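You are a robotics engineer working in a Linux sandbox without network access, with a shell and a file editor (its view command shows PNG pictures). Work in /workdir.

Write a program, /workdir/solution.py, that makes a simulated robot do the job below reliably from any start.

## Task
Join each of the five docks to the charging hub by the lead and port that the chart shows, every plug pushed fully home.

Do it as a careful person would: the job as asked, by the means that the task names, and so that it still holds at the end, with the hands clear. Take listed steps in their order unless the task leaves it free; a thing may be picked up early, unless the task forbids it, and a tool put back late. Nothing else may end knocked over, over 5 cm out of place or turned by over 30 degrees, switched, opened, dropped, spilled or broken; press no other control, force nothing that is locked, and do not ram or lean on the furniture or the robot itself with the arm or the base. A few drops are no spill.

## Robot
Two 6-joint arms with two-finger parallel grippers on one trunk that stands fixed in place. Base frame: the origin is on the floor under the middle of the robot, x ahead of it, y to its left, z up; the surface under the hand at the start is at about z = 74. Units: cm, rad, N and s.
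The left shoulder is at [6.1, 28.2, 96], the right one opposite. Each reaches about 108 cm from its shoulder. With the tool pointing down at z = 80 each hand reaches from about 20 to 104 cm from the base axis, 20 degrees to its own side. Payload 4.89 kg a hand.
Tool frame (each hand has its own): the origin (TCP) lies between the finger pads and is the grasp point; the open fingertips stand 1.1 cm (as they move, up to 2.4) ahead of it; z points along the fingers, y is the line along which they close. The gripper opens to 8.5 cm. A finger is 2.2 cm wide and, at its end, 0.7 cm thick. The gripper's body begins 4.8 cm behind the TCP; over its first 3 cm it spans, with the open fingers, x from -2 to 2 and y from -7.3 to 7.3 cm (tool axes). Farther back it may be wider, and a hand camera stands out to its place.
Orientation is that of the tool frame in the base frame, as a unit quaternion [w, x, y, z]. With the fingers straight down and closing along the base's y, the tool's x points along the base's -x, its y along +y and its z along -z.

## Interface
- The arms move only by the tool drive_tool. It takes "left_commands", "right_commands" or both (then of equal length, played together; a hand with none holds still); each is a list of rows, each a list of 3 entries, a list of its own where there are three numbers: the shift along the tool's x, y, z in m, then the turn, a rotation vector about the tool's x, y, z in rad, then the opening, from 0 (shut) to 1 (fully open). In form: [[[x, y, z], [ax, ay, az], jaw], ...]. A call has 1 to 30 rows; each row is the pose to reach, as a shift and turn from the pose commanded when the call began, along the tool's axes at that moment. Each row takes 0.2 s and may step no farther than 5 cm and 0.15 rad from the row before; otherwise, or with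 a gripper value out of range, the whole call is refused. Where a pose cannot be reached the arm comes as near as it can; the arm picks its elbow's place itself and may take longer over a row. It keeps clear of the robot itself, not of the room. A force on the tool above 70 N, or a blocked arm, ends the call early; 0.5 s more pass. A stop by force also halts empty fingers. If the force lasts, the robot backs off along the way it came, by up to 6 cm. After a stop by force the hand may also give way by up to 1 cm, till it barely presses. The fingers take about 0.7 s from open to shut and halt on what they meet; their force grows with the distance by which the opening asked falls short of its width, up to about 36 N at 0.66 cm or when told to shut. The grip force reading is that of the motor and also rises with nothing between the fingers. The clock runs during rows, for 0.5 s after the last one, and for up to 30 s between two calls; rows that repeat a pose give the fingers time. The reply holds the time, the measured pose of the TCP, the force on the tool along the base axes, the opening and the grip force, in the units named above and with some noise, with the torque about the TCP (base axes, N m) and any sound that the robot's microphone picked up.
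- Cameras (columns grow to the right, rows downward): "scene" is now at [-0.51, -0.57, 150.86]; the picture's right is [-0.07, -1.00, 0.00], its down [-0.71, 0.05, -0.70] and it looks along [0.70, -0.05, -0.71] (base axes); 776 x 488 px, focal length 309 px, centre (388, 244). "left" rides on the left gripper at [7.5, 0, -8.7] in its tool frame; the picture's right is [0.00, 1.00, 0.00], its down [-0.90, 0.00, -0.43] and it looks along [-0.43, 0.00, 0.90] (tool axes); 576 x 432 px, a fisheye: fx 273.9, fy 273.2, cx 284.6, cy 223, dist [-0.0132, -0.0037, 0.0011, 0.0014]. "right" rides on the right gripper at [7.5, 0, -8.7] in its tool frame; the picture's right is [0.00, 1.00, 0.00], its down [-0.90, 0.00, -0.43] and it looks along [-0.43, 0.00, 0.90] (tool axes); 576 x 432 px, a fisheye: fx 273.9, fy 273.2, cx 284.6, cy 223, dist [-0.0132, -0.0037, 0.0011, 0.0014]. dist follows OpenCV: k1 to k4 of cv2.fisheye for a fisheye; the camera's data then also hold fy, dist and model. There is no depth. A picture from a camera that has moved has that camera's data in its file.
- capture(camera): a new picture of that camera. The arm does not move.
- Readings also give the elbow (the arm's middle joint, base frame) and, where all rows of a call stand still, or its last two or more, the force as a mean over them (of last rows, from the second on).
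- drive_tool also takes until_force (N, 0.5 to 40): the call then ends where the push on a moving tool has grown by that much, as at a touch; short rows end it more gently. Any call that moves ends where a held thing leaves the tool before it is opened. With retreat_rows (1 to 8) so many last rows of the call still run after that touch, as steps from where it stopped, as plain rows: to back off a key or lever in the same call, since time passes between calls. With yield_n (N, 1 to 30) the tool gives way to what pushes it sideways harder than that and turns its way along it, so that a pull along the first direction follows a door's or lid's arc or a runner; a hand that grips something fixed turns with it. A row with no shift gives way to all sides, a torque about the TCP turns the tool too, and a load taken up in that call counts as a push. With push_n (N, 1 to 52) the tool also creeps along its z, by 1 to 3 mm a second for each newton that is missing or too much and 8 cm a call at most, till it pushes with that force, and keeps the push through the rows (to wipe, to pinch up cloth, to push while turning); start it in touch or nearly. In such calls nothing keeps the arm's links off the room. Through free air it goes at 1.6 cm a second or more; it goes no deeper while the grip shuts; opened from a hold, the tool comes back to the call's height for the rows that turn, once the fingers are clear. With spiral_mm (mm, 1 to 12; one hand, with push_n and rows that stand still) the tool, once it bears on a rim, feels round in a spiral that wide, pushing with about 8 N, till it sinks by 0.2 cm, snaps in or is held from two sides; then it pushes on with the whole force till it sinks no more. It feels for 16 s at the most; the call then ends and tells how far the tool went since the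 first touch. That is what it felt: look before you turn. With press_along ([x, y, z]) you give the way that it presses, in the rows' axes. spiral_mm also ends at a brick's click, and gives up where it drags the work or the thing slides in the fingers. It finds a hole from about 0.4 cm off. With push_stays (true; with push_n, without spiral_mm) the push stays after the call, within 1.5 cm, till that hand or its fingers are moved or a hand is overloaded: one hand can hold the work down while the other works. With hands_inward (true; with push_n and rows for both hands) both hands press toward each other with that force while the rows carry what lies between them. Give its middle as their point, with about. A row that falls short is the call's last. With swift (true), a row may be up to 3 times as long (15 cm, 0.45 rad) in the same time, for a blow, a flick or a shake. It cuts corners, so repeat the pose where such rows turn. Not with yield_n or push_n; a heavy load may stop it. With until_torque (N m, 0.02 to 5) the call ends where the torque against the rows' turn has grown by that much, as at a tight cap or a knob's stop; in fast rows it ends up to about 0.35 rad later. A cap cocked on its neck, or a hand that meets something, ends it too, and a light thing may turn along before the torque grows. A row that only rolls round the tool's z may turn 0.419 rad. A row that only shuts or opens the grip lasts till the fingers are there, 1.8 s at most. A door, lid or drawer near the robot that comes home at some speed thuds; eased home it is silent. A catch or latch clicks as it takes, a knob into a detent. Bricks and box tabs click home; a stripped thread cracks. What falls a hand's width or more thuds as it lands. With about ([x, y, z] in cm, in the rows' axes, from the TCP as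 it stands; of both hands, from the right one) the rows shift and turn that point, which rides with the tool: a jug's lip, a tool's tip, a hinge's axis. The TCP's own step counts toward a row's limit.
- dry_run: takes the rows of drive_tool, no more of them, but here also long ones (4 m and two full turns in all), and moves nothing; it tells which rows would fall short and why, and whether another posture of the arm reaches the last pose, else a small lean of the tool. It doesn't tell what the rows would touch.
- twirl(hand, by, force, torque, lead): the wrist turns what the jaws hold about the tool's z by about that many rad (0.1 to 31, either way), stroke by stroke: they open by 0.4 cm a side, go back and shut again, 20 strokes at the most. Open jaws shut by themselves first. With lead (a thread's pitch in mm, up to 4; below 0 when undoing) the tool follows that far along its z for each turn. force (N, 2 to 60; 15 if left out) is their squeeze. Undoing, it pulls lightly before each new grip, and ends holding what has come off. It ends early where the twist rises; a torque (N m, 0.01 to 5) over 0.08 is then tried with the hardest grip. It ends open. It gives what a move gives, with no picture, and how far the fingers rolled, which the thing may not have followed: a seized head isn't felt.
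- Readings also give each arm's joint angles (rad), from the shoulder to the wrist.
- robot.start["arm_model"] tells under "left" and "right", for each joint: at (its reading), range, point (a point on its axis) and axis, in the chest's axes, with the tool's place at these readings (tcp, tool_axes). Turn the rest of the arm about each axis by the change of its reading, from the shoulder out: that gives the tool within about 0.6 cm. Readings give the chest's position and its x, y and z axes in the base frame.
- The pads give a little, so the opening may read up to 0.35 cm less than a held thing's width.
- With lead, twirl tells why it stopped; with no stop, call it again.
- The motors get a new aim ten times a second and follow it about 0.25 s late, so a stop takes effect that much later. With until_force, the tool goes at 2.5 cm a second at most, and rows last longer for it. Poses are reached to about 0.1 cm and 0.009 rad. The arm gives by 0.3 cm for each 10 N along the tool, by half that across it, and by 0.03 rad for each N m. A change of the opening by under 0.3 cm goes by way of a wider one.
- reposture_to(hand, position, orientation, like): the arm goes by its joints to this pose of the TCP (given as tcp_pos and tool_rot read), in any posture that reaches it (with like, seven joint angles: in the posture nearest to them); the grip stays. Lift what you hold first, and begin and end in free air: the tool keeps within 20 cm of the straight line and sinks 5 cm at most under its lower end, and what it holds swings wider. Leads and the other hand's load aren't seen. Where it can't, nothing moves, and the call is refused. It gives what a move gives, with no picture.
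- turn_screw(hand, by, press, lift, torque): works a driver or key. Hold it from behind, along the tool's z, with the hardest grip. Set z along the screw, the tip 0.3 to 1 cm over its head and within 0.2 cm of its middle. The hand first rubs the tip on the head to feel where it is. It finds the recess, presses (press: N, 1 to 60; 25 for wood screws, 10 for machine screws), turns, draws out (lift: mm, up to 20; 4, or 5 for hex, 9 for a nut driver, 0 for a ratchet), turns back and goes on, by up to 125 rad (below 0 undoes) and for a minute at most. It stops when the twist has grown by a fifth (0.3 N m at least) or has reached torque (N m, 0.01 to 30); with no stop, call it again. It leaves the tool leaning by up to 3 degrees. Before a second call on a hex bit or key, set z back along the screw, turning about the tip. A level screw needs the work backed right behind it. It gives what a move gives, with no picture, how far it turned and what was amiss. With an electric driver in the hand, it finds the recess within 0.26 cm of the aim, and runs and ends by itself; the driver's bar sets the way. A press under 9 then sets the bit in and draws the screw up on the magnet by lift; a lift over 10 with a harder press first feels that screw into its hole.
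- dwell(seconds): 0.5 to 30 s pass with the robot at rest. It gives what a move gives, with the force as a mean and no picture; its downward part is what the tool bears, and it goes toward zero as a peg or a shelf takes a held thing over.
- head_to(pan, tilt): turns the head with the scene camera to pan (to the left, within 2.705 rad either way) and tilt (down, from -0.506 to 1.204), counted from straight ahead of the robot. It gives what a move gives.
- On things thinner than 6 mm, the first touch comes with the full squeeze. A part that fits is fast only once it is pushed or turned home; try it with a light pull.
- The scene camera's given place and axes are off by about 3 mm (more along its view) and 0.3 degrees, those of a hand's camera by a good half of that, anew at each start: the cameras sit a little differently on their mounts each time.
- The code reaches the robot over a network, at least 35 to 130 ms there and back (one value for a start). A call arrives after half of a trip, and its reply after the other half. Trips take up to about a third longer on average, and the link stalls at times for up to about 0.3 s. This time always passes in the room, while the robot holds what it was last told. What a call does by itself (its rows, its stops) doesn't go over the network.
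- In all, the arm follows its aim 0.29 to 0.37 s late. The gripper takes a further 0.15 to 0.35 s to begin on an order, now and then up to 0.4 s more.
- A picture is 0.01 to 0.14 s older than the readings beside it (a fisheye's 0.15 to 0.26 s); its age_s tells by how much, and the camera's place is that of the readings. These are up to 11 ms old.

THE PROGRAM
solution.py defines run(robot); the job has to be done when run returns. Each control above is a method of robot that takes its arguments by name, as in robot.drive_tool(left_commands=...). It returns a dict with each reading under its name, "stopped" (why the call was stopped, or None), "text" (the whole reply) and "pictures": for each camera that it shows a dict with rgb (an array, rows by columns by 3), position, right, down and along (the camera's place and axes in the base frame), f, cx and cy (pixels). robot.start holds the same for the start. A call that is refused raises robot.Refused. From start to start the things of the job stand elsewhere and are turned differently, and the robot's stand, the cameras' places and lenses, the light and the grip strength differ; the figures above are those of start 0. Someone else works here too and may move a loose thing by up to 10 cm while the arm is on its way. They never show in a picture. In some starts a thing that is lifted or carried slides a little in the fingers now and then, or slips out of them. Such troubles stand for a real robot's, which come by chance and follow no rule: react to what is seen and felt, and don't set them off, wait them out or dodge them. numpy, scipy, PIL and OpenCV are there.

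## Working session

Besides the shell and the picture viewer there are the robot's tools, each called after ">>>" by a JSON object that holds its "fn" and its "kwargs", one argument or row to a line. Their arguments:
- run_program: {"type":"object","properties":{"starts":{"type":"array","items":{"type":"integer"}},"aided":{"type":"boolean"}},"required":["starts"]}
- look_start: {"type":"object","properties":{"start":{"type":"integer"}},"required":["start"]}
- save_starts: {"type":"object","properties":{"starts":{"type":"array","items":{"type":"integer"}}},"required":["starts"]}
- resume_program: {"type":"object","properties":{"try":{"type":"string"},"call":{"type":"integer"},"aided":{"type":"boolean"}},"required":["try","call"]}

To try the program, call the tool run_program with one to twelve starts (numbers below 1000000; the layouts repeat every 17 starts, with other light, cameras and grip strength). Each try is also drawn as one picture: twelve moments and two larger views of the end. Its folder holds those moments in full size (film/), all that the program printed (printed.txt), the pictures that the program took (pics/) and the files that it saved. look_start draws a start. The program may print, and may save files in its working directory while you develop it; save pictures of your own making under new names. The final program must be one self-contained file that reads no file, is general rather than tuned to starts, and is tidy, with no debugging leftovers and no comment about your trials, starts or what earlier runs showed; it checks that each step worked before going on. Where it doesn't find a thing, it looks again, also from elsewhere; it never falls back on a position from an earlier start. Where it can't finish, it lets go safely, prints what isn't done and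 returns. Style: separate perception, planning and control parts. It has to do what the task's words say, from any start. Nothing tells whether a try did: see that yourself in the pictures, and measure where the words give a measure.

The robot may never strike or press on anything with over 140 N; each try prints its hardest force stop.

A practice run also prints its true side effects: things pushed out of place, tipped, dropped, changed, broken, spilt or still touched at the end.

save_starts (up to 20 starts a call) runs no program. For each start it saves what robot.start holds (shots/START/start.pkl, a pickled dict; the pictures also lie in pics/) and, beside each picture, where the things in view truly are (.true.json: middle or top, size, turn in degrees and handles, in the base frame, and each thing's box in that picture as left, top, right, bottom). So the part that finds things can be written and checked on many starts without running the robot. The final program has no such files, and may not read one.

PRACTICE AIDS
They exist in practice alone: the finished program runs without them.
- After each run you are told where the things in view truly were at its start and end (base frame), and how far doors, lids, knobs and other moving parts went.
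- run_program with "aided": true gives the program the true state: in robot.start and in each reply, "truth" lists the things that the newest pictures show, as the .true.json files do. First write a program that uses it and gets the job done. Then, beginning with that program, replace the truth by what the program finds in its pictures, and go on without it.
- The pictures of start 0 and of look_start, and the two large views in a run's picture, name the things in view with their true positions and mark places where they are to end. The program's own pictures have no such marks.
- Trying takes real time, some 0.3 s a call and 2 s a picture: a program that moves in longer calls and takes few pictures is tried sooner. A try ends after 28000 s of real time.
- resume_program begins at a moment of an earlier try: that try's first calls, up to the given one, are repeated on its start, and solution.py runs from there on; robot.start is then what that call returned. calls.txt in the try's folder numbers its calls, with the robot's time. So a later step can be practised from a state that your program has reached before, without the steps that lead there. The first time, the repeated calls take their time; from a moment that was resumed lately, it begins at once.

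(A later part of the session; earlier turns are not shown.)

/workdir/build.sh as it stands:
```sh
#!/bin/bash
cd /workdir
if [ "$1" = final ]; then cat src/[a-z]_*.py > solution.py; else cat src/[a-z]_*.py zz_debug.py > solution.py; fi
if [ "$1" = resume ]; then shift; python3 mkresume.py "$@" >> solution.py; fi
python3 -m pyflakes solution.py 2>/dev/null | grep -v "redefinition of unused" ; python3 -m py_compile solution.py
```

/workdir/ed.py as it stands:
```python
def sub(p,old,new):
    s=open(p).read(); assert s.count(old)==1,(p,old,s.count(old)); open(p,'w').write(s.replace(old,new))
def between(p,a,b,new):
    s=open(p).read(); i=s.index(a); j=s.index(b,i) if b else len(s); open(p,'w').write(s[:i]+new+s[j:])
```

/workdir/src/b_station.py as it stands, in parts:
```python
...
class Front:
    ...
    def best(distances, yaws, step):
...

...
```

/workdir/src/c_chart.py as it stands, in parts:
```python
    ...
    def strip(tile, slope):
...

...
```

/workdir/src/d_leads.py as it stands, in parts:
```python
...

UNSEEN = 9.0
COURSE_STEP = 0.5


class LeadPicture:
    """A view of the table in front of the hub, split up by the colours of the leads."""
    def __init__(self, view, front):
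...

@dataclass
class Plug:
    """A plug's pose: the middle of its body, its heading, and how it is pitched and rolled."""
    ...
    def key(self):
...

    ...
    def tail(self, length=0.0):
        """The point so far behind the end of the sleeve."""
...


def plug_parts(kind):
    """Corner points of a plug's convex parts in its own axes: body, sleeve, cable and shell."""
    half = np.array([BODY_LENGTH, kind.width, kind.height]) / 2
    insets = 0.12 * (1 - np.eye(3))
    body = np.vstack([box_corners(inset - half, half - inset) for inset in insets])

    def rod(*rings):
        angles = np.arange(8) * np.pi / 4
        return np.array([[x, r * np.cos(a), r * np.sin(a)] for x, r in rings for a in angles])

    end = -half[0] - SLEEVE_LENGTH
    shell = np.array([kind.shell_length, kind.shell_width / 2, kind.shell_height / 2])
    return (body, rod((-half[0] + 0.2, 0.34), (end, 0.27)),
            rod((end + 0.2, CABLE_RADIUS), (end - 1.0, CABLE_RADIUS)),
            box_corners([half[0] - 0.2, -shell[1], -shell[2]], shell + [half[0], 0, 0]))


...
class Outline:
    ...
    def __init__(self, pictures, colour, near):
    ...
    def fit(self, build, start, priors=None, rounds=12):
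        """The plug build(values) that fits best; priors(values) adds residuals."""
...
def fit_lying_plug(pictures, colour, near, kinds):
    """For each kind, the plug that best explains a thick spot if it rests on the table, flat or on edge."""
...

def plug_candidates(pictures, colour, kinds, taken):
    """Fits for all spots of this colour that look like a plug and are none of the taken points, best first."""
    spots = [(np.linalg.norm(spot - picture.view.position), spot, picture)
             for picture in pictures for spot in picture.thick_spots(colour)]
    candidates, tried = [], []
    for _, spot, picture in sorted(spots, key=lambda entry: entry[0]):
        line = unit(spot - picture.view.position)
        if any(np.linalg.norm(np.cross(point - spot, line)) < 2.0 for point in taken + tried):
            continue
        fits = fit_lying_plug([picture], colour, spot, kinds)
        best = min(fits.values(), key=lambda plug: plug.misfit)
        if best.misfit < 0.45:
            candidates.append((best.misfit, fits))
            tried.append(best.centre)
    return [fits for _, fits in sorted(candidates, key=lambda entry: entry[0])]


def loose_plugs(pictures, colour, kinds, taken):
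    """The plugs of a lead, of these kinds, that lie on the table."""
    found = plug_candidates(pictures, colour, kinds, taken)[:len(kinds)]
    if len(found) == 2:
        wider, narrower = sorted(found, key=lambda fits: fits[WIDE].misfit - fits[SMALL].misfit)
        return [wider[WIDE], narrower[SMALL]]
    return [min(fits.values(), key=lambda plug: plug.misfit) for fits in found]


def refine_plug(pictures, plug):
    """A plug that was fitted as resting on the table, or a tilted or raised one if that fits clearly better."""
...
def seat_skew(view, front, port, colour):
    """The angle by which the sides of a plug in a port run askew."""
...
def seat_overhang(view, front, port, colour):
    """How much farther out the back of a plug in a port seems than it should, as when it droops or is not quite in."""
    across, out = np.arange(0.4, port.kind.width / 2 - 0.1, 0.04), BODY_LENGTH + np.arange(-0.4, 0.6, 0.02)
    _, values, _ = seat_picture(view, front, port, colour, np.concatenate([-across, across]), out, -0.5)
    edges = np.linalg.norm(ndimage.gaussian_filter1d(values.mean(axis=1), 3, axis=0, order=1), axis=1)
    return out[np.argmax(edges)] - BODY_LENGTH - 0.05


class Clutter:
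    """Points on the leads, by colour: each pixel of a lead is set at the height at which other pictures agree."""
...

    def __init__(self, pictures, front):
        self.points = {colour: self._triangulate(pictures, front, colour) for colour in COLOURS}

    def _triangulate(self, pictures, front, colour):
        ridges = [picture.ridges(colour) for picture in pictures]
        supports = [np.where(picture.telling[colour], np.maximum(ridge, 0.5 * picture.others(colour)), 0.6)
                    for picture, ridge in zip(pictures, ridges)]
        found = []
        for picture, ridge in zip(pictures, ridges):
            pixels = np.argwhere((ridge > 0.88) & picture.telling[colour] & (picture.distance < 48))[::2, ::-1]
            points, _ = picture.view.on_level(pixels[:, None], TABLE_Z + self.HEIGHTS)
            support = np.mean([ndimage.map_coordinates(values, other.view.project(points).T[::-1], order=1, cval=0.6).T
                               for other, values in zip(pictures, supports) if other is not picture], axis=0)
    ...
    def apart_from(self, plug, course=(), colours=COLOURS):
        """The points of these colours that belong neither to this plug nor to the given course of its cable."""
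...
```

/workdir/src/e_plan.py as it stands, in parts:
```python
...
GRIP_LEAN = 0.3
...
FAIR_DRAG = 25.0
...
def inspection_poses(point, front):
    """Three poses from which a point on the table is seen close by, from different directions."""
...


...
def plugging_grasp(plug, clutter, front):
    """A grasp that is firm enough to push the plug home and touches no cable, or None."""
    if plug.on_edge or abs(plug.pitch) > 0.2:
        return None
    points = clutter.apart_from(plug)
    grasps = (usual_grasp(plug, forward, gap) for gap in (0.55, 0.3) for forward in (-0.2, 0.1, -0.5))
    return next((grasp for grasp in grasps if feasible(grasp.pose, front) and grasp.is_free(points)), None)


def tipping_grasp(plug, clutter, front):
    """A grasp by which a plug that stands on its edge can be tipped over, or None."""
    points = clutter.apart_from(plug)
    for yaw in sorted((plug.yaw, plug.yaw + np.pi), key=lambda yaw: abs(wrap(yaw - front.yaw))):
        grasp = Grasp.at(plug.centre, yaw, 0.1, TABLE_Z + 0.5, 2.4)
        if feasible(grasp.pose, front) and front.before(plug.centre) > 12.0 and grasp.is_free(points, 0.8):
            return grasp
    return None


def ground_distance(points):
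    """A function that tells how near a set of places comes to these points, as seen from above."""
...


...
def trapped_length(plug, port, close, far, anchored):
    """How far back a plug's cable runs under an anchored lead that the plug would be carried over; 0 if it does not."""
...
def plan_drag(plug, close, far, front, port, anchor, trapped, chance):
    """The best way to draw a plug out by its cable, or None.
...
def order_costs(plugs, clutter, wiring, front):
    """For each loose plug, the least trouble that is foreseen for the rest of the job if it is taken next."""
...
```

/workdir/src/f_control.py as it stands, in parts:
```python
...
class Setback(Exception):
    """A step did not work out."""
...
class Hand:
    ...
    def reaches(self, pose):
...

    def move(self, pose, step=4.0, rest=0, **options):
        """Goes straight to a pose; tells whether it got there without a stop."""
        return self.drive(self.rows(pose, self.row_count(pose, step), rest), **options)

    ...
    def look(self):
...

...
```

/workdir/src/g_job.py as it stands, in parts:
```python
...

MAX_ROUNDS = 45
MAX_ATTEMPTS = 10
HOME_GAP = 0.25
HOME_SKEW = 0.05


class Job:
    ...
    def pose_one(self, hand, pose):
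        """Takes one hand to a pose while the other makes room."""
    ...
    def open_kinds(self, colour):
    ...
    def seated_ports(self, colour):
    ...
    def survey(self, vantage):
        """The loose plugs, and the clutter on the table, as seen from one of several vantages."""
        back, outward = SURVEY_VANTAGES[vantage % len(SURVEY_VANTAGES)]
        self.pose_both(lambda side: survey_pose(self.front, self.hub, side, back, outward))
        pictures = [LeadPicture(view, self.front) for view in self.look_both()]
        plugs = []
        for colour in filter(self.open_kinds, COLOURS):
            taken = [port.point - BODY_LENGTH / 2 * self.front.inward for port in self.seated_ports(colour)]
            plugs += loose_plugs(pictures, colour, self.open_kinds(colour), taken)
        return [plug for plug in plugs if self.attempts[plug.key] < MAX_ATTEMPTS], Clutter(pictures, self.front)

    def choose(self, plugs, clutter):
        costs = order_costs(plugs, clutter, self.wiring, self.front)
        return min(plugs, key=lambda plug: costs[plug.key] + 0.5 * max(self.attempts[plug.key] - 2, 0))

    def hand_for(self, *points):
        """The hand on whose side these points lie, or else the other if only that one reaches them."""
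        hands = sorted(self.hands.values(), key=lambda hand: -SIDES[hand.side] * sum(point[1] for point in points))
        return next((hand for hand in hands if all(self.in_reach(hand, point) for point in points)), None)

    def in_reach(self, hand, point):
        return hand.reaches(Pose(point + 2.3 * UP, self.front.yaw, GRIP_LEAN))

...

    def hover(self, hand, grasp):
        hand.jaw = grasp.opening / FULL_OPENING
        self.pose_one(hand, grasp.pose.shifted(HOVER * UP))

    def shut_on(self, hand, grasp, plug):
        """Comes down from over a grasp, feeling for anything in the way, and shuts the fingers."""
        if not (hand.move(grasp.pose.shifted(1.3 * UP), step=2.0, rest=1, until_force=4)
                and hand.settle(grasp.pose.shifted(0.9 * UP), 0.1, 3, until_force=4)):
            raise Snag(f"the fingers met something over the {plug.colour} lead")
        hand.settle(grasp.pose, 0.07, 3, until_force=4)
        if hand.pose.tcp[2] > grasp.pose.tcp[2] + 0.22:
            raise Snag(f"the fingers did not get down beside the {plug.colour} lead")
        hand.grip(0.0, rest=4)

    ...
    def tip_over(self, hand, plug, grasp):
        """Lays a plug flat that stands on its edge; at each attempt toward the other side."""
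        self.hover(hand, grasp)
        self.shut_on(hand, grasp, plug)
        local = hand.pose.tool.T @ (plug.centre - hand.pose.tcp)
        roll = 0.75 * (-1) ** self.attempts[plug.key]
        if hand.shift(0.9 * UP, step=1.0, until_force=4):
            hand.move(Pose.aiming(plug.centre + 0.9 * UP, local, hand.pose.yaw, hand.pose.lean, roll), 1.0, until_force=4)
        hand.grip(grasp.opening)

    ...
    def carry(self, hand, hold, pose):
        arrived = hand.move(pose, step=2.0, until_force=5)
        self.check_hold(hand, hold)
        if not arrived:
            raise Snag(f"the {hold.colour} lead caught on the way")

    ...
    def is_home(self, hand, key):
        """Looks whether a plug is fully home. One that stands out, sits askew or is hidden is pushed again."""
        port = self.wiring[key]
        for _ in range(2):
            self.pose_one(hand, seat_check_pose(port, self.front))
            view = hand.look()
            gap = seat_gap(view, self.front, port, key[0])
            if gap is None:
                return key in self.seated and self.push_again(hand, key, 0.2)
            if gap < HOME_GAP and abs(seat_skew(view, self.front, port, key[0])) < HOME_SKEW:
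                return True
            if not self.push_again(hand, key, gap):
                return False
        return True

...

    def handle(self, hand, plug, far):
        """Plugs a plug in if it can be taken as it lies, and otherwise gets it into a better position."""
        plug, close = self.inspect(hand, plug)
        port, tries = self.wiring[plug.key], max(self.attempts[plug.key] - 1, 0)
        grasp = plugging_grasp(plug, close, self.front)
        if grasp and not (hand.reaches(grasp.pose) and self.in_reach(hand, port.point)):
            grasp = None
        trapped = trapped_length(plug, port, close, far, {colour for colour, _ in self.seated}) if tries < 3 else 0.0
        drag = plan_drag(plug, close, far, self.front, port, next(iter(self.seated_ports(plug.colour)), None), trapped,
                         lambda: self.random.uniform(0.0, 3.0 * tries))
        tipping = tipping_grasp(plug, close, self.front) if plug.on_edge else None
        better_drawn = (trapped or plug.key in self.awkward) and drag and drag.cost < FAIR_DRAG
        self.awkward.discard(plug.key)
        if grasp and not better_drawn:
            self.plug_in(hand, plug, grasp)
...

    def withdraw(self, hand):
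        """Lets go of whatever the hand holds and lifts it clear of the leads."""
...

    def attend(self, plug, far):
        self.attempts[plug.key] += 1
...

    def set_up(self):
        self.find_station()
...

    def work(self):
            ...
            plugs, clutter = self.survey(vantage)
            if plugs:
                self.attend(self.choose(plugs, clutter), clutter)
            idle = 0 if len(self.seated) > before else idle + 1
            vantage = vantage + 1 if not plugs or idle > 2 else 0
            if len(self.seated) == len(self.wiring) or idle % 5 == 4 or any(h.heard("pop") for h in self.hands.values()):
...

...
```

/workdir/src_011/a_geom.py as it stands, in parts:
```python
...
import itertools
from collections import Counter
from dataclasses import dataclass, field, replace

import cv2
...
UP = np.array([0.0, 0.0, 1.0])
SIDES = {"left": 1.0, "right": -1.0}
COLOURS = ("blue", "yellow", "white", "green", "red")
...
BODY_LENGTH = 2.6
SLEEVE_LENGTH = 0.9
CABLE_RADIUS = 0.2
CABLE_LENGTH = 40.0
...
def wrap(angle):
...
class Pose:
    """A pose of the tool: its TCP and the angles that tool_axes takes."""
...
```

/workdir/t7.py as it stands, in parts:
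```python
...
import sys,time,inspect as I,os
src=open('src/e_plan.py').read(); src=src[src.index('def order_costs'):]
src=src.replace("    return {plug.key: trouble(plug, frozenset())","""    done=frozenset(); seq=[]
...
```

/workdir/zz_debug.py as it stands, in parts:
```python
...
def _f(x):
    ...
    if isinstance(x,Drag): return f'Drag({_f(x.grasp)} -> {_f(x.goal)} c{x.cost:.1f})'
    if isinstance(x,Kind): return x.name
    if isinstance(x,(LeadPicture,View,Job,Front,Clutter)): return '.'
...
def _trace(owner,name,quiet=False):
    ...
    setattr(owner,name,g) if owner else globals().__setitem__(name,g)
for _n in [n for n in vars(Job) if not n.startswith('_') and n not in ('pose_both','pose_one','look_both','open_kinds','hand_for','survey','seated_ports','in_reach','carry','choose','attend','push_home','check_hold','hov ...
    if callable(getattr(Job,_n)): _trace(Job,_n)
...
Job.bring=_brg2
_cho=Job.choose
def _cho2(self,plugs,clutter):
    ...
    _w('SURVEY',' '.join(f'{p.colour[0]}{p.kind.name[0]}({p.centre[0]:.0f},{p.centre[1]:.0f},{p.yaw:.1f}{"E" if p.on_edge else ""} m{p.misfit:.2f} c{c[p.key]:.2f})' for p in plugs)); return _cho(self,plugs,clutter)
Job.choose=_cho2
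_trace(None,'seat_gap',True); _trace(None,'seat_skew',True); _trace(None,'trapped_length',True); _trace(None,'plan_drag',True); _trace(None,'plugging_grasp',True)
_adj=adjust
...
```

View /workdir/v/a.png

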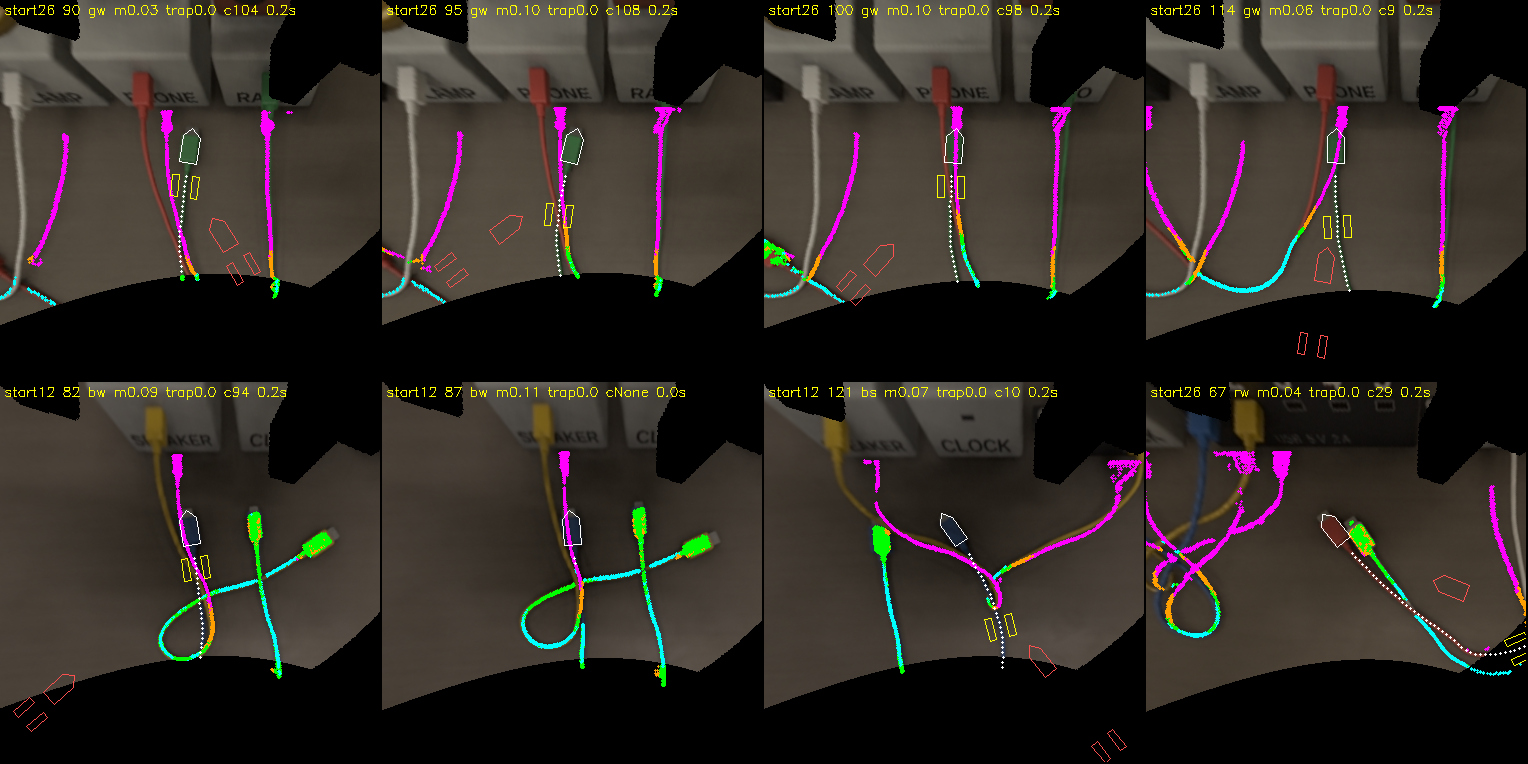

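```bash
cd /workdir && python3 - <<'E'
from ed import *
p='src/d_leads.py'
sub(p,'    return out[np.argmax(edges)] - BODY_LENGTH - 0.05\n','''    return out[np.argmax(edges)] - (BODY_LENGTH - EDGE_ROUNDING)


def sits_true(view, front, port, colour):
    return abs(seat_skew(view, front, port, colour)) < 0.05 and abs(seat_overhang(view, front, port, colour)) < 0.12
''')
sub(p,'insets = 0.12 * (1 - np.eye(3))','insets = EDGE_ROUNDING * (1 - np.eye(3))')
sub('src/a_geom.py','SLEEVE_LENGTH = 0.9\n','EDGE_ROUNDING = 0.12\nSLEEVE_LENGTH = 0.9\n')
sub(p,'UNSEEN = 9.0\n','UNSEEN = 9.0\nFAIR_MISFIT = 0.45\n')
sub(p,'def plug_candidates(pictures, colour, kinds, taken):','def plug_candidates(pictures, colour, kinds, taken, limit):')
sub(p,'if best.misfit < 0.45:','if best.misfit < limit:')
sub(p,'def loose_plugs(pictures, colour, kinds, taken):','def loose_plugs(pictures, colour, kinds, taken, limit=FAIR_MISFIT):')
sub(p,'plug_candidates(pictures, colour, kinds, taken)[:len(kinds)]','plug_candidates(pictures, colour, kinds, taken, limit)[:len(kinds)]')
sub(p,'''    def __init__(self, pictures, front):
        self.points = {colour: self._triangulate(pictures, front, colour) for colour in COLOURS}
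''','''    def __init__(self, pictures, front):
        self.points = {colour: np.zeros((0, 3)) for colour in COLOURS}
        self.add(pictures, front)

    def add(self, pictures, front):
        """Takes in what these pictures show where nothing was known yet."""
        for colour, known in self.points.items():
            points = self._triangulate(pictures, front, colour)
            if len(known):
                points = points[cKDTree(known[:, :2]).query(points[:, :2])[0] > 0.3]
            self.points[colour] = np.vstack([known, points])
''')
p='src/e_plan.py'
sub(p,'''@dataclass
class Drag:''','''def leads_in_the_way(plug, clutter):
    """The colours of the leads that lie over or beside a plug or the first part of its cable."""
    course = clutter.course(plug)
    places = np.vstack([plug.centre, plug.tail(), course[:16]])
    return {colour for colour in COLOURS if ground_distance(clutter.apart_from(plug, course, [colour]))(places) < 2.0}


@dataclass
class Drag:''')
p='src/g_job.py'
sub(p,'''MAX_ROUNDS = 45
MAX_ATTEMPTS = 10
HOME_GAP = 0.25
HOME_SKEW = 0.05
''','''MAX_ROUNDS = 60
MAX_ATTEMPTS = 12
HOME_GAP = 0.35


@dataclass
class Step:
    """Something that a hand can do with a plug: an action, the plan that it takes, and its cost."""
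    action: Callable
    hand: Hand
    plug: Plug
    plan: Grasp | Drag
    cost: float
''')
sub('src/a_geom.py','from collections import Counter\n','from collections import Counter\nfrom collections.abc import Callable\n')
sub(p,'''            plugs += loose_plugs(pictures, colour, self.open_kinds(colour), taken)
''','''            plugs += loose_plugs(pictures, colour, self.open_kinds(colour), taken, FAIR_MISFIT + 0.05 * min(vantage, 5))
''')
between(p,'    def choose(self','    def hand_for','''    def ranked(self, plugs, clutter):
        costs = order_costs(plugs, clutter, self.wiring, self.front)
        return sorted(plugs, key=lambda plug: costs[plug.key] + 0.5 * max(self.attempts[plug.key] - 2, 0))

''')
between(p,'    def hand_for','    def in_reach','''    def hand_for(self, *poses):
        """The hand on whose side these poses lie, or else the other if only that one reaches them."""
        hands = sorted(self.hands.values(), key=lambda hand: -SIDES[hand.side] * sum(pose.tcp[1] for pose in poses))
        return next((hand for hand in hands if all(hand.reaches(pose) for pose in poses)), None)

''')
between(p,'    def in_reach','    def hover','''    def over(self, point):
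        return Pose(point + 2.3 * UP, self.front.yaw, GRIP_LEAN)

    def look_round(self, hand, point):
        pictures = []
        for pose in inspection_poses(point, self.front):
            self.pose_one(hand, pose)
            pictures.append(LeadPicture(hand.look(), self.front))
        return pictures

    def inspect(self, hand, plug):
        """Looks at a plug from close by; returns its pose and the clutter round it."""
        pictures = self.look_round(hand, plug.centre)
        fits = fit_lying_plug(pictures, plug.colour, plug.centre, self.open_kinds(plug.colour))
        plug = min((refine_plug(pictures, fit) for fit in fits.values()), key=lambda fit: fit.misfit)
        if plug.misfit > FAIR_MISFIT:
            raise Setback(f"the {plug.colour} plug is not where it was seen")
        clutter = Clutter(pictures, self.front)
        reverse = replace(plug, yaw=wrap(plug.yaw + np.pi), pitch=-plug.pitch, roll=-plug.roll)
        if len(clutter.course(plug)) < 4 and len(clutter.course(reverse)) > 10:
            plug = reverse
        return plug, clutter

    def best_step(self, plug, close, far):
        """The cheapest of plugging a plug in as it lies, tipping it over and drawing it out; None if there is no room."""
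        port, tries = self.wiring[plug.key], self.attempts[plug.key]
        trapped = trapped_length(plug, port, close, far, {colour for colour, _ in self.seated}) if tries < 3 else 0.0
        grasp, tipping = plugging_grasp(plug, close, self.front), tipping_grasp(plug, close, self.front)
        drag = plan_drag(plug, close, far, self.front, port, next(iter(self.seated_ports(plug.colour)), None), trapped,
                         lambda: self.random.uniform(0.0, 3.0 * tries))
        options = []
        if grasp:
            cost = FAIR_DRAG if trapped or plug.key in self.awkward else 0.0
            options.append((cost, self.plug_in, grasp, (grasp.pose, self.over(port.point))))
        if tipping:
            options.append((2.0 * tries, self.tip_over, tipping, (tipping.pose,)))
        if drag:
            options.append((drag.cost, self.draw_out, drag, (drag.grasp.pose, drag.goal)))
        for cost, action, plan, poses in sorted(options, key=lambda option: option[0]):
            hand = self.hand_for(*poses)
            if hand:
                return Step(action, hand, plug, plan, cost)
        return None

    def study(self, plug, far):
        """The best step for a plug, or None, and the colours of the leads in its way."""
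        here = self.over(plug.centre)
        hand = self.hand_for(here, self.over(self.wiring[plug.key].point)) or self.hand_for(here)
        if hand is None:
            raise Setback(f"the {plug.colour} plug is out of reach")
        plug, close = self.inspect(hand, plug)
        step = self.best_step(plug, close, far)
        if step is None or step.cost >= FAIR_DRAG:
            close.add(self.look_round(hand, np.vstack([plug.tail(8.0), close.course(plug)[12:24]])[-1]), self.front)
            step = self.best_step(plug, close, far)
        return step, leads_in_the_way(plug, close)

    def next_step(self, plugs, far):
        """A step for the first of these plugs; if that one is hard to get at, maybe for a lead that lies in its way."""
        steps, wanted = [], {plugs[0].colour}
        while (plug := next((plug for plug in plugs if plug.colour in wanted), None)) is not None:
            plugs = [other for other in plugs if other is not plug]
            try:
                step, in_the_way = self.study(plug, far)
            except Setback:
                step, in_the_way = None, set()
            if step is None:
                self.attempts[plug.key] += 1
            else:
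                steps.append(step)
                if step.cost <= FAIR_DRAG:
                    break
            wanted = in_the_way
        return min(steps, key=lambda step: step.cost, default=None)

    # Taking a plug

''')
sub(p,'''        if hand.pose.tcp[2] > grasp.pose.tcp[2] + 0.22:
''','''        if not hand.is_at(grasp.pose, 0.25):
''')
sub(p,'''        if not arrived:
''','''        if not (arrived and hand.is_at(pose, 0.8)):
''')
sub(p,"if gap < HOME_GAP and abs(seat_skew(view, self.front, port, key[0])) < HOME_SKEW:","if gap < HOME_GAP and sits_true(view, self.front, port, key[0]):")
between(p,'    def handle(self','    def withdraw','')
between(p,'    def attend(self','    def set_up','''    def carry_out(self, step):
        self.awkward.discard(step.plug.key)
        self.attempts[step.plug.key] += 1
        try:
            step.action(step.hand, step.plug, step.plan)
        except Snag:
            self.awkward.add(step.plug.key)
        except Setback:
            pass
        self.withdraw(step.hand)

''')
sub(p,'''            if plugs:
                self.attend(self.choose(plugs, clutter), clutter)
''','''            step = self.next_step(self.ranked(plugs, clutter), clutter) if plugs else None
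            if step:
                self.carry_out(step)
''')
sub(p,"vantage = vantage + 1 if not plugs or idle > 2 else 0","vantage = vantage + 1 if step is None or idle > 3 else 0")
sub('src/e_plan.py','''    """A grasp by which a plug that stands on its edge can be tipped over, or None."""
''','''    """A grasp by which a plug that stands on its edge can be tipped over, or None."""
    if not plug.on_edge:
        return None
''')
p='src/f_control.py'
sub(p,'''    def move(self, pose''','''    def is_at(self, pose, tolerance):
        return np.abs(pose.tcp - self.pose.tcp).max() < tolerance

    def move(self, pose''')
sub(p,'''            if np.abs(pose.tcp - self.pose.tcp).max() < tolerance \\
                    and np.abs(pose.angles - self.pose.angles).max() < 0.015:
''','''            if self.is_at(pose, tolerance) and np.abs(pose.angles - self.pose.angles).max() < 0.015:
''')
p='zz_debug.py'
sub(p,"'in_reach','carry','choose','attend',","'over','carry','ranked','next_step','look_round',")
sub(p,"_cho=Job.choose","_cho=Job.ranked")
sub(p,"Job.choose=_cho2","Job.ranked=_cho2")
sub(p,"    if isinstance(x,Kind)","    if isinstance(x,Step): return f'Step({x.action.__name__} {x.hand.side[0]}:{x.plug.colour[0]}{x.plug.kind.name[0]} c{x.cost:.0f})'\n    if isinstance(x,Kind)")
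sub(p,"_trace(None,'seat_skew',True);","_trace(None,'seat_skew',True); _trace(None,'seat_overhang',True);")
sub(p,",'set_up','plug_in')",",'set_up')")
E
python3 --version; cat > lg.sh <<'E'
#!/bin/bash
# compact event list of runs
for d in "$@"; do for r in /workdir/runs/$d; do python3 - $r <<'P'
import sys,re,glob
import numpy as np
out=[];look=-1;n=0;hold=None;fresh=True
for l in open(sys.argv[1]+'/log.txt'):
    l=l.strip()
    if l=='PUSHTEST': break
    m=re.match(r'#(\d+)',l)
    if m: n=m.group(1)
    k=re.search(r'look(\d+)',l)
    if k: look=k.group(1)
    m=re.search(r'< take Hold\(\w+ \w+ \[(.*?)\] l(\S+)\)',l)
    if m: hold=np.array(m.group(1).split(),float); first=None
    m=re.search(r'tilt (\d+) local \[(.*)\]',l)
    if m and hold is not None:
        v=np.array(m.group(2).split(),float)
        if first is None: first=v
        elif np.abs(v-first).max()>0.3 or abs(int(m.group(1))-90)>4: out.append(f'SLID{np.round(v-first,2)}t{m.group(1)}@{look}')
    if l.startswith('SURVEY'): out.append(f'\n  #{n} L{int(look)+1}')
    elif l.startswith('> study'): m=re.search(r'Plug\((\w)\w+ (\w)',l); out.append(m.group(1)+m.group(2)+'?')
    elif l.startswith('< best_step'): m=re.search(r'Step\((\w+) \S+ c(\d+)',l); out.append('' if m.group(2)=='0' else m.group(1)[:4]+m.group(2))
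    elif l.startswith('> carry_out'): m=re.search(r'Step\((\w+) (\S+)',l); out.append(dict(plug_in='',draw_out='DRAG ',tip_over='TIP ')[m.group(1)]+m.group(2))
    elif l.startswith('< trapped_length') and float(l.split()[-1])>0: out.append('trap'+l.split()[-1][:-1])
    elif l.startswith('> push_again'): out.append('AGAIN')
    elif l.startswith('> check_all'): out.append('\n  CHECK')
    elif l.startswith('< seat_skew') and abs(float(l.split()[-1]))>0.045: out.append('SKEW'+l.split()[-1])
    elif l.startswith('< seat_overhang') and abs(float(l.split()[-1]))>0.115: out.append('OVER'+l.split()[-1])
    elif l.startswith('< seat_gap') and float(l.split()[-1])>0.3: out.append('GAP'+l.split()[-1])
    elif l.startswith('< is_home False'): out.append('-')
    elif l.startswith(('!! study','!! plug_in','!! draw_out','!! tip_over')): out.append(l.split(None,2)[2])
    elif l.startswith(('!! work','!! finish')): out.append(l)
    if '[20 5 ' in l: out.append('SPIRALsnap' if 'snap' in l else 'SPIRALmiss')
    if '[18]' in l: out.append('snap' if 'snap' in l else 'miss')
    if 'heard' in l and 'snap' not in l: out.append(re.search(r'heard: (\w+)',l).group(1).upper()+f'#{n}')
s=' '.join(x for x in out if x)
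s=re.sub(r'\n  #\d+ L\d+ (\w\w)\? \w:\1 snap (?=\n)',r' \1',s)
s=re.sub(r'\n  #\d+ L\d+ (\w\w)\? (?:trap\S+ )?draw(\d|1\d) DRAG \w:\1 *',r' \1~',s)
s=re.sub(r'\n  CHECK *$',' CHECKED',s)
print('==',sys.argv[1].split('/')[-1],open(sys.argv[1]+'/printed.txt').read().strip().split('\n')[-1][:80],s)
P
done; done
E
./build.sh; awk '/^ *#241 /{f=1} /^ *#263 /{f=0} f' runs/014_start7/log.txt | cut -c1-180 | head -30; python3 sh.py 014_start7 3 68z 69z 70z 71z 69 75z
```

```text
Python 3.13.15
 #241 look67 right 
 SURVEY bw(64,33,-0.1 m0.01 c4.75) bs(64,26,-0.2 m0.02 c4.19) yw(68,20,-0.6 m0.03 c3.54) gw(62,-6,0.4 m0.07 c3.77) gs(60,-24,-0.3 m0.01 c5.71)
 > handle [left Plug(yellow wide [67.84 20.19 74.45] y-0.56 p0.00 r0.00 m0.03) .]
  > inspect [left Plug(yellow wide [67.84 20.19 74.45] y-0.56 p0.00 r0.00 m0.03)]
   #245 look68 left 
   #247 look69 left 
   #249 look70 left 
  < inspect [Plug(yellow wide [67.64 20.27 74.81] y-0.56 p0.02 r0.51 m0.02) .]
    TRUE ([67.7, 20.3, 74.9], 2.58)
  < plugging_grasp Grasp(Pose([66.92 20.72 76.99] [-0.56  0.28  0.  ]) o3.02)
  < trapped_length 0.00
  < plan_drag Drag(Grasp(Pose([64.46 22.33 76.6 ] [-0.58  0.04  0.  ]) o1.30) -> Pose([60.71 20.71 76.66] [0.03 0.04 0.  ]) c4.3)
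  > take [left Plug(yellow wide [67.64 20.27 74.81] y-0.56 p0.02 r0.51 m0.02) Grasp(Pose([66.92 20.72 76.99] [-0.56  0.28  0.  ]) o3.02)]
   #253 look71 left 
   > shut_on [left Grasp(Pose([66.92 20.72 76.99] [-0.56  0.28  0.  ]) o3.02) Plug(yellow wide [67.64 20.27 74.81] y-0.56 p0.02 r0.51 m0.02)]
    #254 t407.0 l n4 Pose([66.87 20.77 78.27] [-0.56  0.27  0.  ]) F [ 0.4 -0.2 -0.3] w 3.08 [4] 
    #255 t408.1 l n2 Pose([66.87 20.74 77.88] [-0.56  0.28 -0.  ]) F [ 0.8  0.5 -0.1] w 3.08 [4] 
    #256 t409.4 l n3 Pose([66.95 20.76 76.95] [-0.56  0.28  0.  ]) F [ 0.7  0.3 -0.2] w 3.08 [4] 
    #257 t411.4 l n5 Pose([66.95 20.76 76.95] [-0.56  0.28  0.  ]) F [-0.  -0.2  0. ] w 1.87  
   !! take Snag('the fingers did not shut on the yellow plug alone')
  !! handle Snag('the fingers did not shut on the yellow plug alone')
 > withdraw [left]
  #258 t413.1 l n3 Pose([66.95 20.76 76.95] [-0.56  0.28  0.  ]) F [-0. -0. -0.] w 2.82  
  #259 t416.6 l n4 Pose([66.95 20.71 83.86] [-0.56  0.28  0.  ]) F [ 1.2  0.1 -0.1] w 2.82 [8] 
  #260 t418.3 l n5 Pose([64.04 20.82 89.19] [-0.   0.3  0. ]) F [-0.4  0.5 -0.6] w 2.82  
 #262 look72 left 
```

View /workdir/v/a.png

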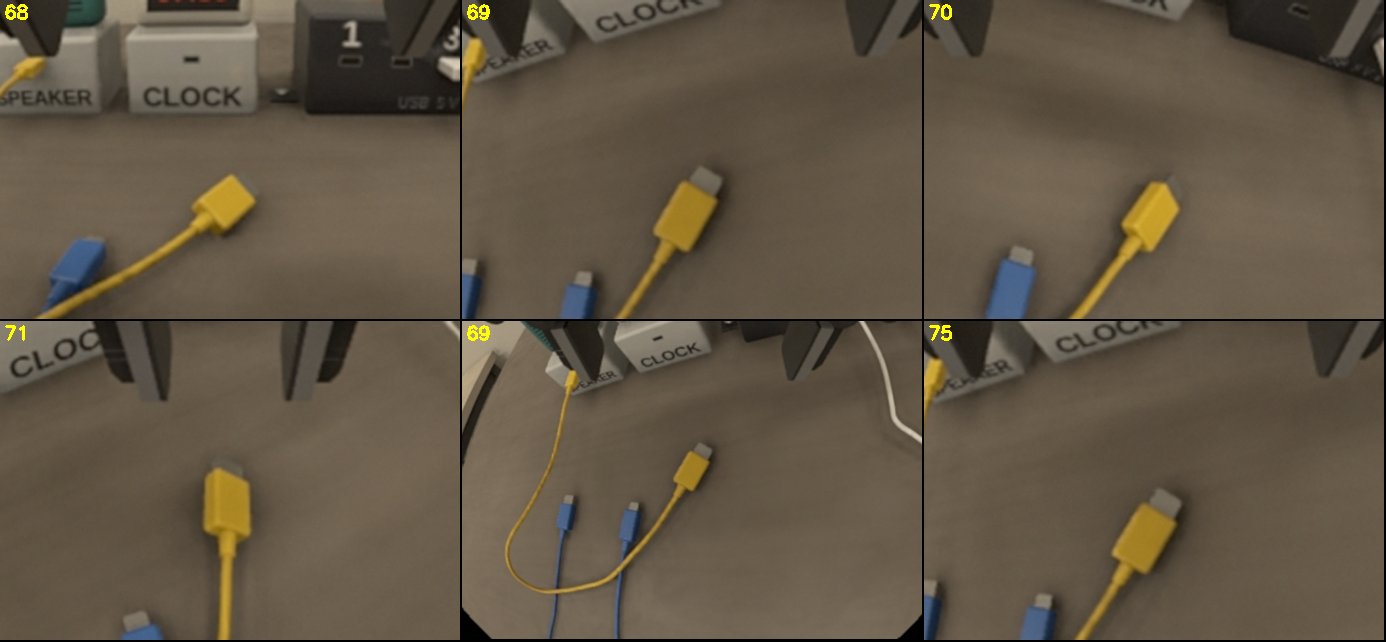

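```bash
cd /workdir && grep -h "< inspect" runs/01[0134]_*/log.txt | grep -v "p0.00 r0.00" | sed 's/.*Plug(//' | cut -c1-80; grep -h -A12 "> tip_over" runs/014_start{7,14}/log.txt | cut -c1-170
```

```text
yellow small [70.39 -7.17 74.59] y-0.10 p0.13 r0.10 m0.05) .]
yellow wide [63.42 28.6  74.54] y-0.44 p0.10 r-0.15 m0.03) .]
yellow small [60.33 -7.69 74.5 ] y-0.73 p0.07 r-0.09 m0.03) .]
blue small [66.77 30.56 74.7 ] y-0.28 p0.00 r1.57 m0.13) .]
yellow wide [72.47 22.88 74.53] y-0.77 p0.09 r-0.06 m0.02) .]
yellow wide [55.19 22.06 74.85] y-1.76 p0.00 r1.57 m0.05) .]
yellow wide [54.6  25.82 74.85] y-1.87 p0.00 r1.57 m0.05) .]
yellow wide [65.24 19.75 74.63] y-0.92 p0.16 r-0.02 m0.04) .]
white small [64.51 -3.79 74.5 ] y-0.21 p0.04 r-0.05 m0.03) .]
green wide [ 70.11 -22.11  74.45] y-0.13 p-0.00 r-0.00 m0.19) .]
green wide [ 70.   -21.64  74.45] y0.17 p-0.00 r-0.00 m0.18) .]
yellow wide [71.19 20.33 74.85] y-0.48 p0.00 r1.57 m0.02) .]
yellow wide [67.64 20.27 74.81] y-0.56 p0.02 r0.51 m0.02) .]
yellow wide [67.68 20.31 74.79] y-0.58 p0.02 r0.47 m0.03) .]
yellow wide [64.29 16.09 74.85] y-1.41 p0.00 r1.57 m0.04) .]
yellow wide [66.15 14.36 74.87] y-1.11 p0.02 r1.34 m0.03) .]
  > tip_over [left Plug(yellow wide [64.29 16.09 74.85] y-1.41 p0.00 r1.57 m0.04) Grasp(Pose([64.33 15.85 77.02] [1.73 0.1  0.  ]) o2.40)]
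   > shut_on [left Grasp(Pose([64.33 15.85 77.02] [1.73 0.1  0.  ]) o2.40) Plug(yellow wide [64.29 16.09 74.85] y-1.41 p0.00 r1.57 m0.04)]
    #441 t695.0 l n4 Pose([64.28 15.75 78.26] [ 1.74  0.1  -0.  ]) F [-0.5 -0.2  0.6] w 2.39 [4] 
    #442 t696.0 l n2 Pose([64.36 15.87 77.96] [ 1.73  0.1  -0.  ]) F [ 0.5  0.2 -1.4] w 2.39 [4] 
    #443 t697.3 l n3 Pose([64.3  15.82 76.97] [1.73 0.11 0.  ]) F [ 0.   0.1 -0.2] w 2.39 [4] 
    #444 t699.4 l n5 Pose([64.3  15.82 76.96] [1.73 0.11 0.  ]) F [ 0. -0.  0.] w 0.89  
   #445 t700.4 l n1 Pose([64.3  15.84 77.85] [1.73 0.11 0.  ]) F [ 0.8 -0.6 -0.3] w 0.89 [4] 
   #446 t702.3 l n6 Pose([65.79 16.09 77.31] [1.72 0.1  0.75]) F [-0.3 -0.1 -0.7] w 0.89 [4] 
   #447 t704.0 l n3 Pose([65.8  16.1  77.27] [1.72 0.1  0.75]) F [-0.1 -0.  -0.1] w 2.38  
 > withdraw [left]
  #448 t707.4 l n4 Pose([65.86 16.12 84.01] [1.72 0.1  0.75]) F [-0.4  0.2 -1.4] w 2.38 [8] 
  #449 t712.1 l n20 Pose([62.8  16.07 89.1 ] [0.  0.3 0. ]) F [-1.   0.3 -0.2] w 2.38  
 #451 look124 left 
--
  > tip_over [left Plug(yellow wide [54.6  25.82 74.85] y-1.87 p0.00 r1.57 m0.05) Grasp(Pose([54.52 25.59 77.02] [1.27 0.1  0.  ]) o2.40)]
   > shut_on [left Grasp(Pose([54.52 25.59 77.02] [1.27 0.1  0.  ]) o2.40) Plug(yellow wide [54.6  25.82 74.85] y-1.87 p0.00 r1.57 m0.05)]
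    #420 t699.9 l n4 Pose([54.47 25.58 78.24] [1.26 0.1  0.  ]) F [ 0.5  0.5 -0.6] w 2.43 [4] 
    #421 t701.1 l n2 Pose([54.47 25.55 77.95] [1.27 0.1  0.01]) F [ 0.4 -0.3 -0.4] w 2.43 [4] 
    #422 t702.5 l n3 Pose([54.52 25.56 77.  ] [ 1.26  0.1  -0.  ]) F [-0.1  0.  -1.2] w 2.43 [4] 
    #423 t704.7 l n5 Pose([54.52 25.56 77.  ] [ 1.26  0.1  -0.  ]) F [ 0.  -0.1 -0. ] w 0.88  
   #424 t705.8 l n1 Pose([54.53 25.57 77.9 ] [ 1.26  0.1  -0.  ]) F [ 0.5  1.2 -0.6] w 0.88 [4] 
   #425 t707.8 l n6 Pose([53.16 26.06 77.34] [ 1.26  0.1  -0.75]) F [-0.4  0.4  0.4] w 0.88 [4] 
   #426 t709.6 l n3 Pose([53.15 26.06 77.33] [ 1.26  0.1  -0.75]) F [-0.  -0.1 -0. ] w 2.39  
 > withdraw [left]
  #427 t713.0 l n4 Pose([53.17 26.07 84.03] [ 1.26  0.1  -0.75]) F [0.2 0.5 0.1] w 2.39 [8] 
  #428 t717.2 l n16 Pose([50.16 26.02 89.  ] [-0.01  0.3   0.  ]) F [ 0.7 -0.1 -0.3] w 2.39  
 #430 look115 left 
```

```bash
cd /workdir && python3 - <<'E'
from ed import *
sub('src/e_plan.py','if plug.on_edge or abs(plug.pitch) > 0.2:','if abs(plug.roll) > 0.3 or abs(plug.pitch) > 0.2:')
sub('src/g_job.py','options.append((2.0 * tries, self.tip_over','options.append((FAIR_DRAG * (tries % 2), self.tip_over')
sub('src/g_job.py','roll = 0.75 * (-1) ** self.attempts[plug.key]','roll = 0.75 * (-1) ** (self.attempts[plug.key] // 2)')
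sub('src/g_job.py','at each attempt toward the other side','from time to time toward the other side')
E
./build.sh; cp -r src src_015
```

```text
(no output)
```

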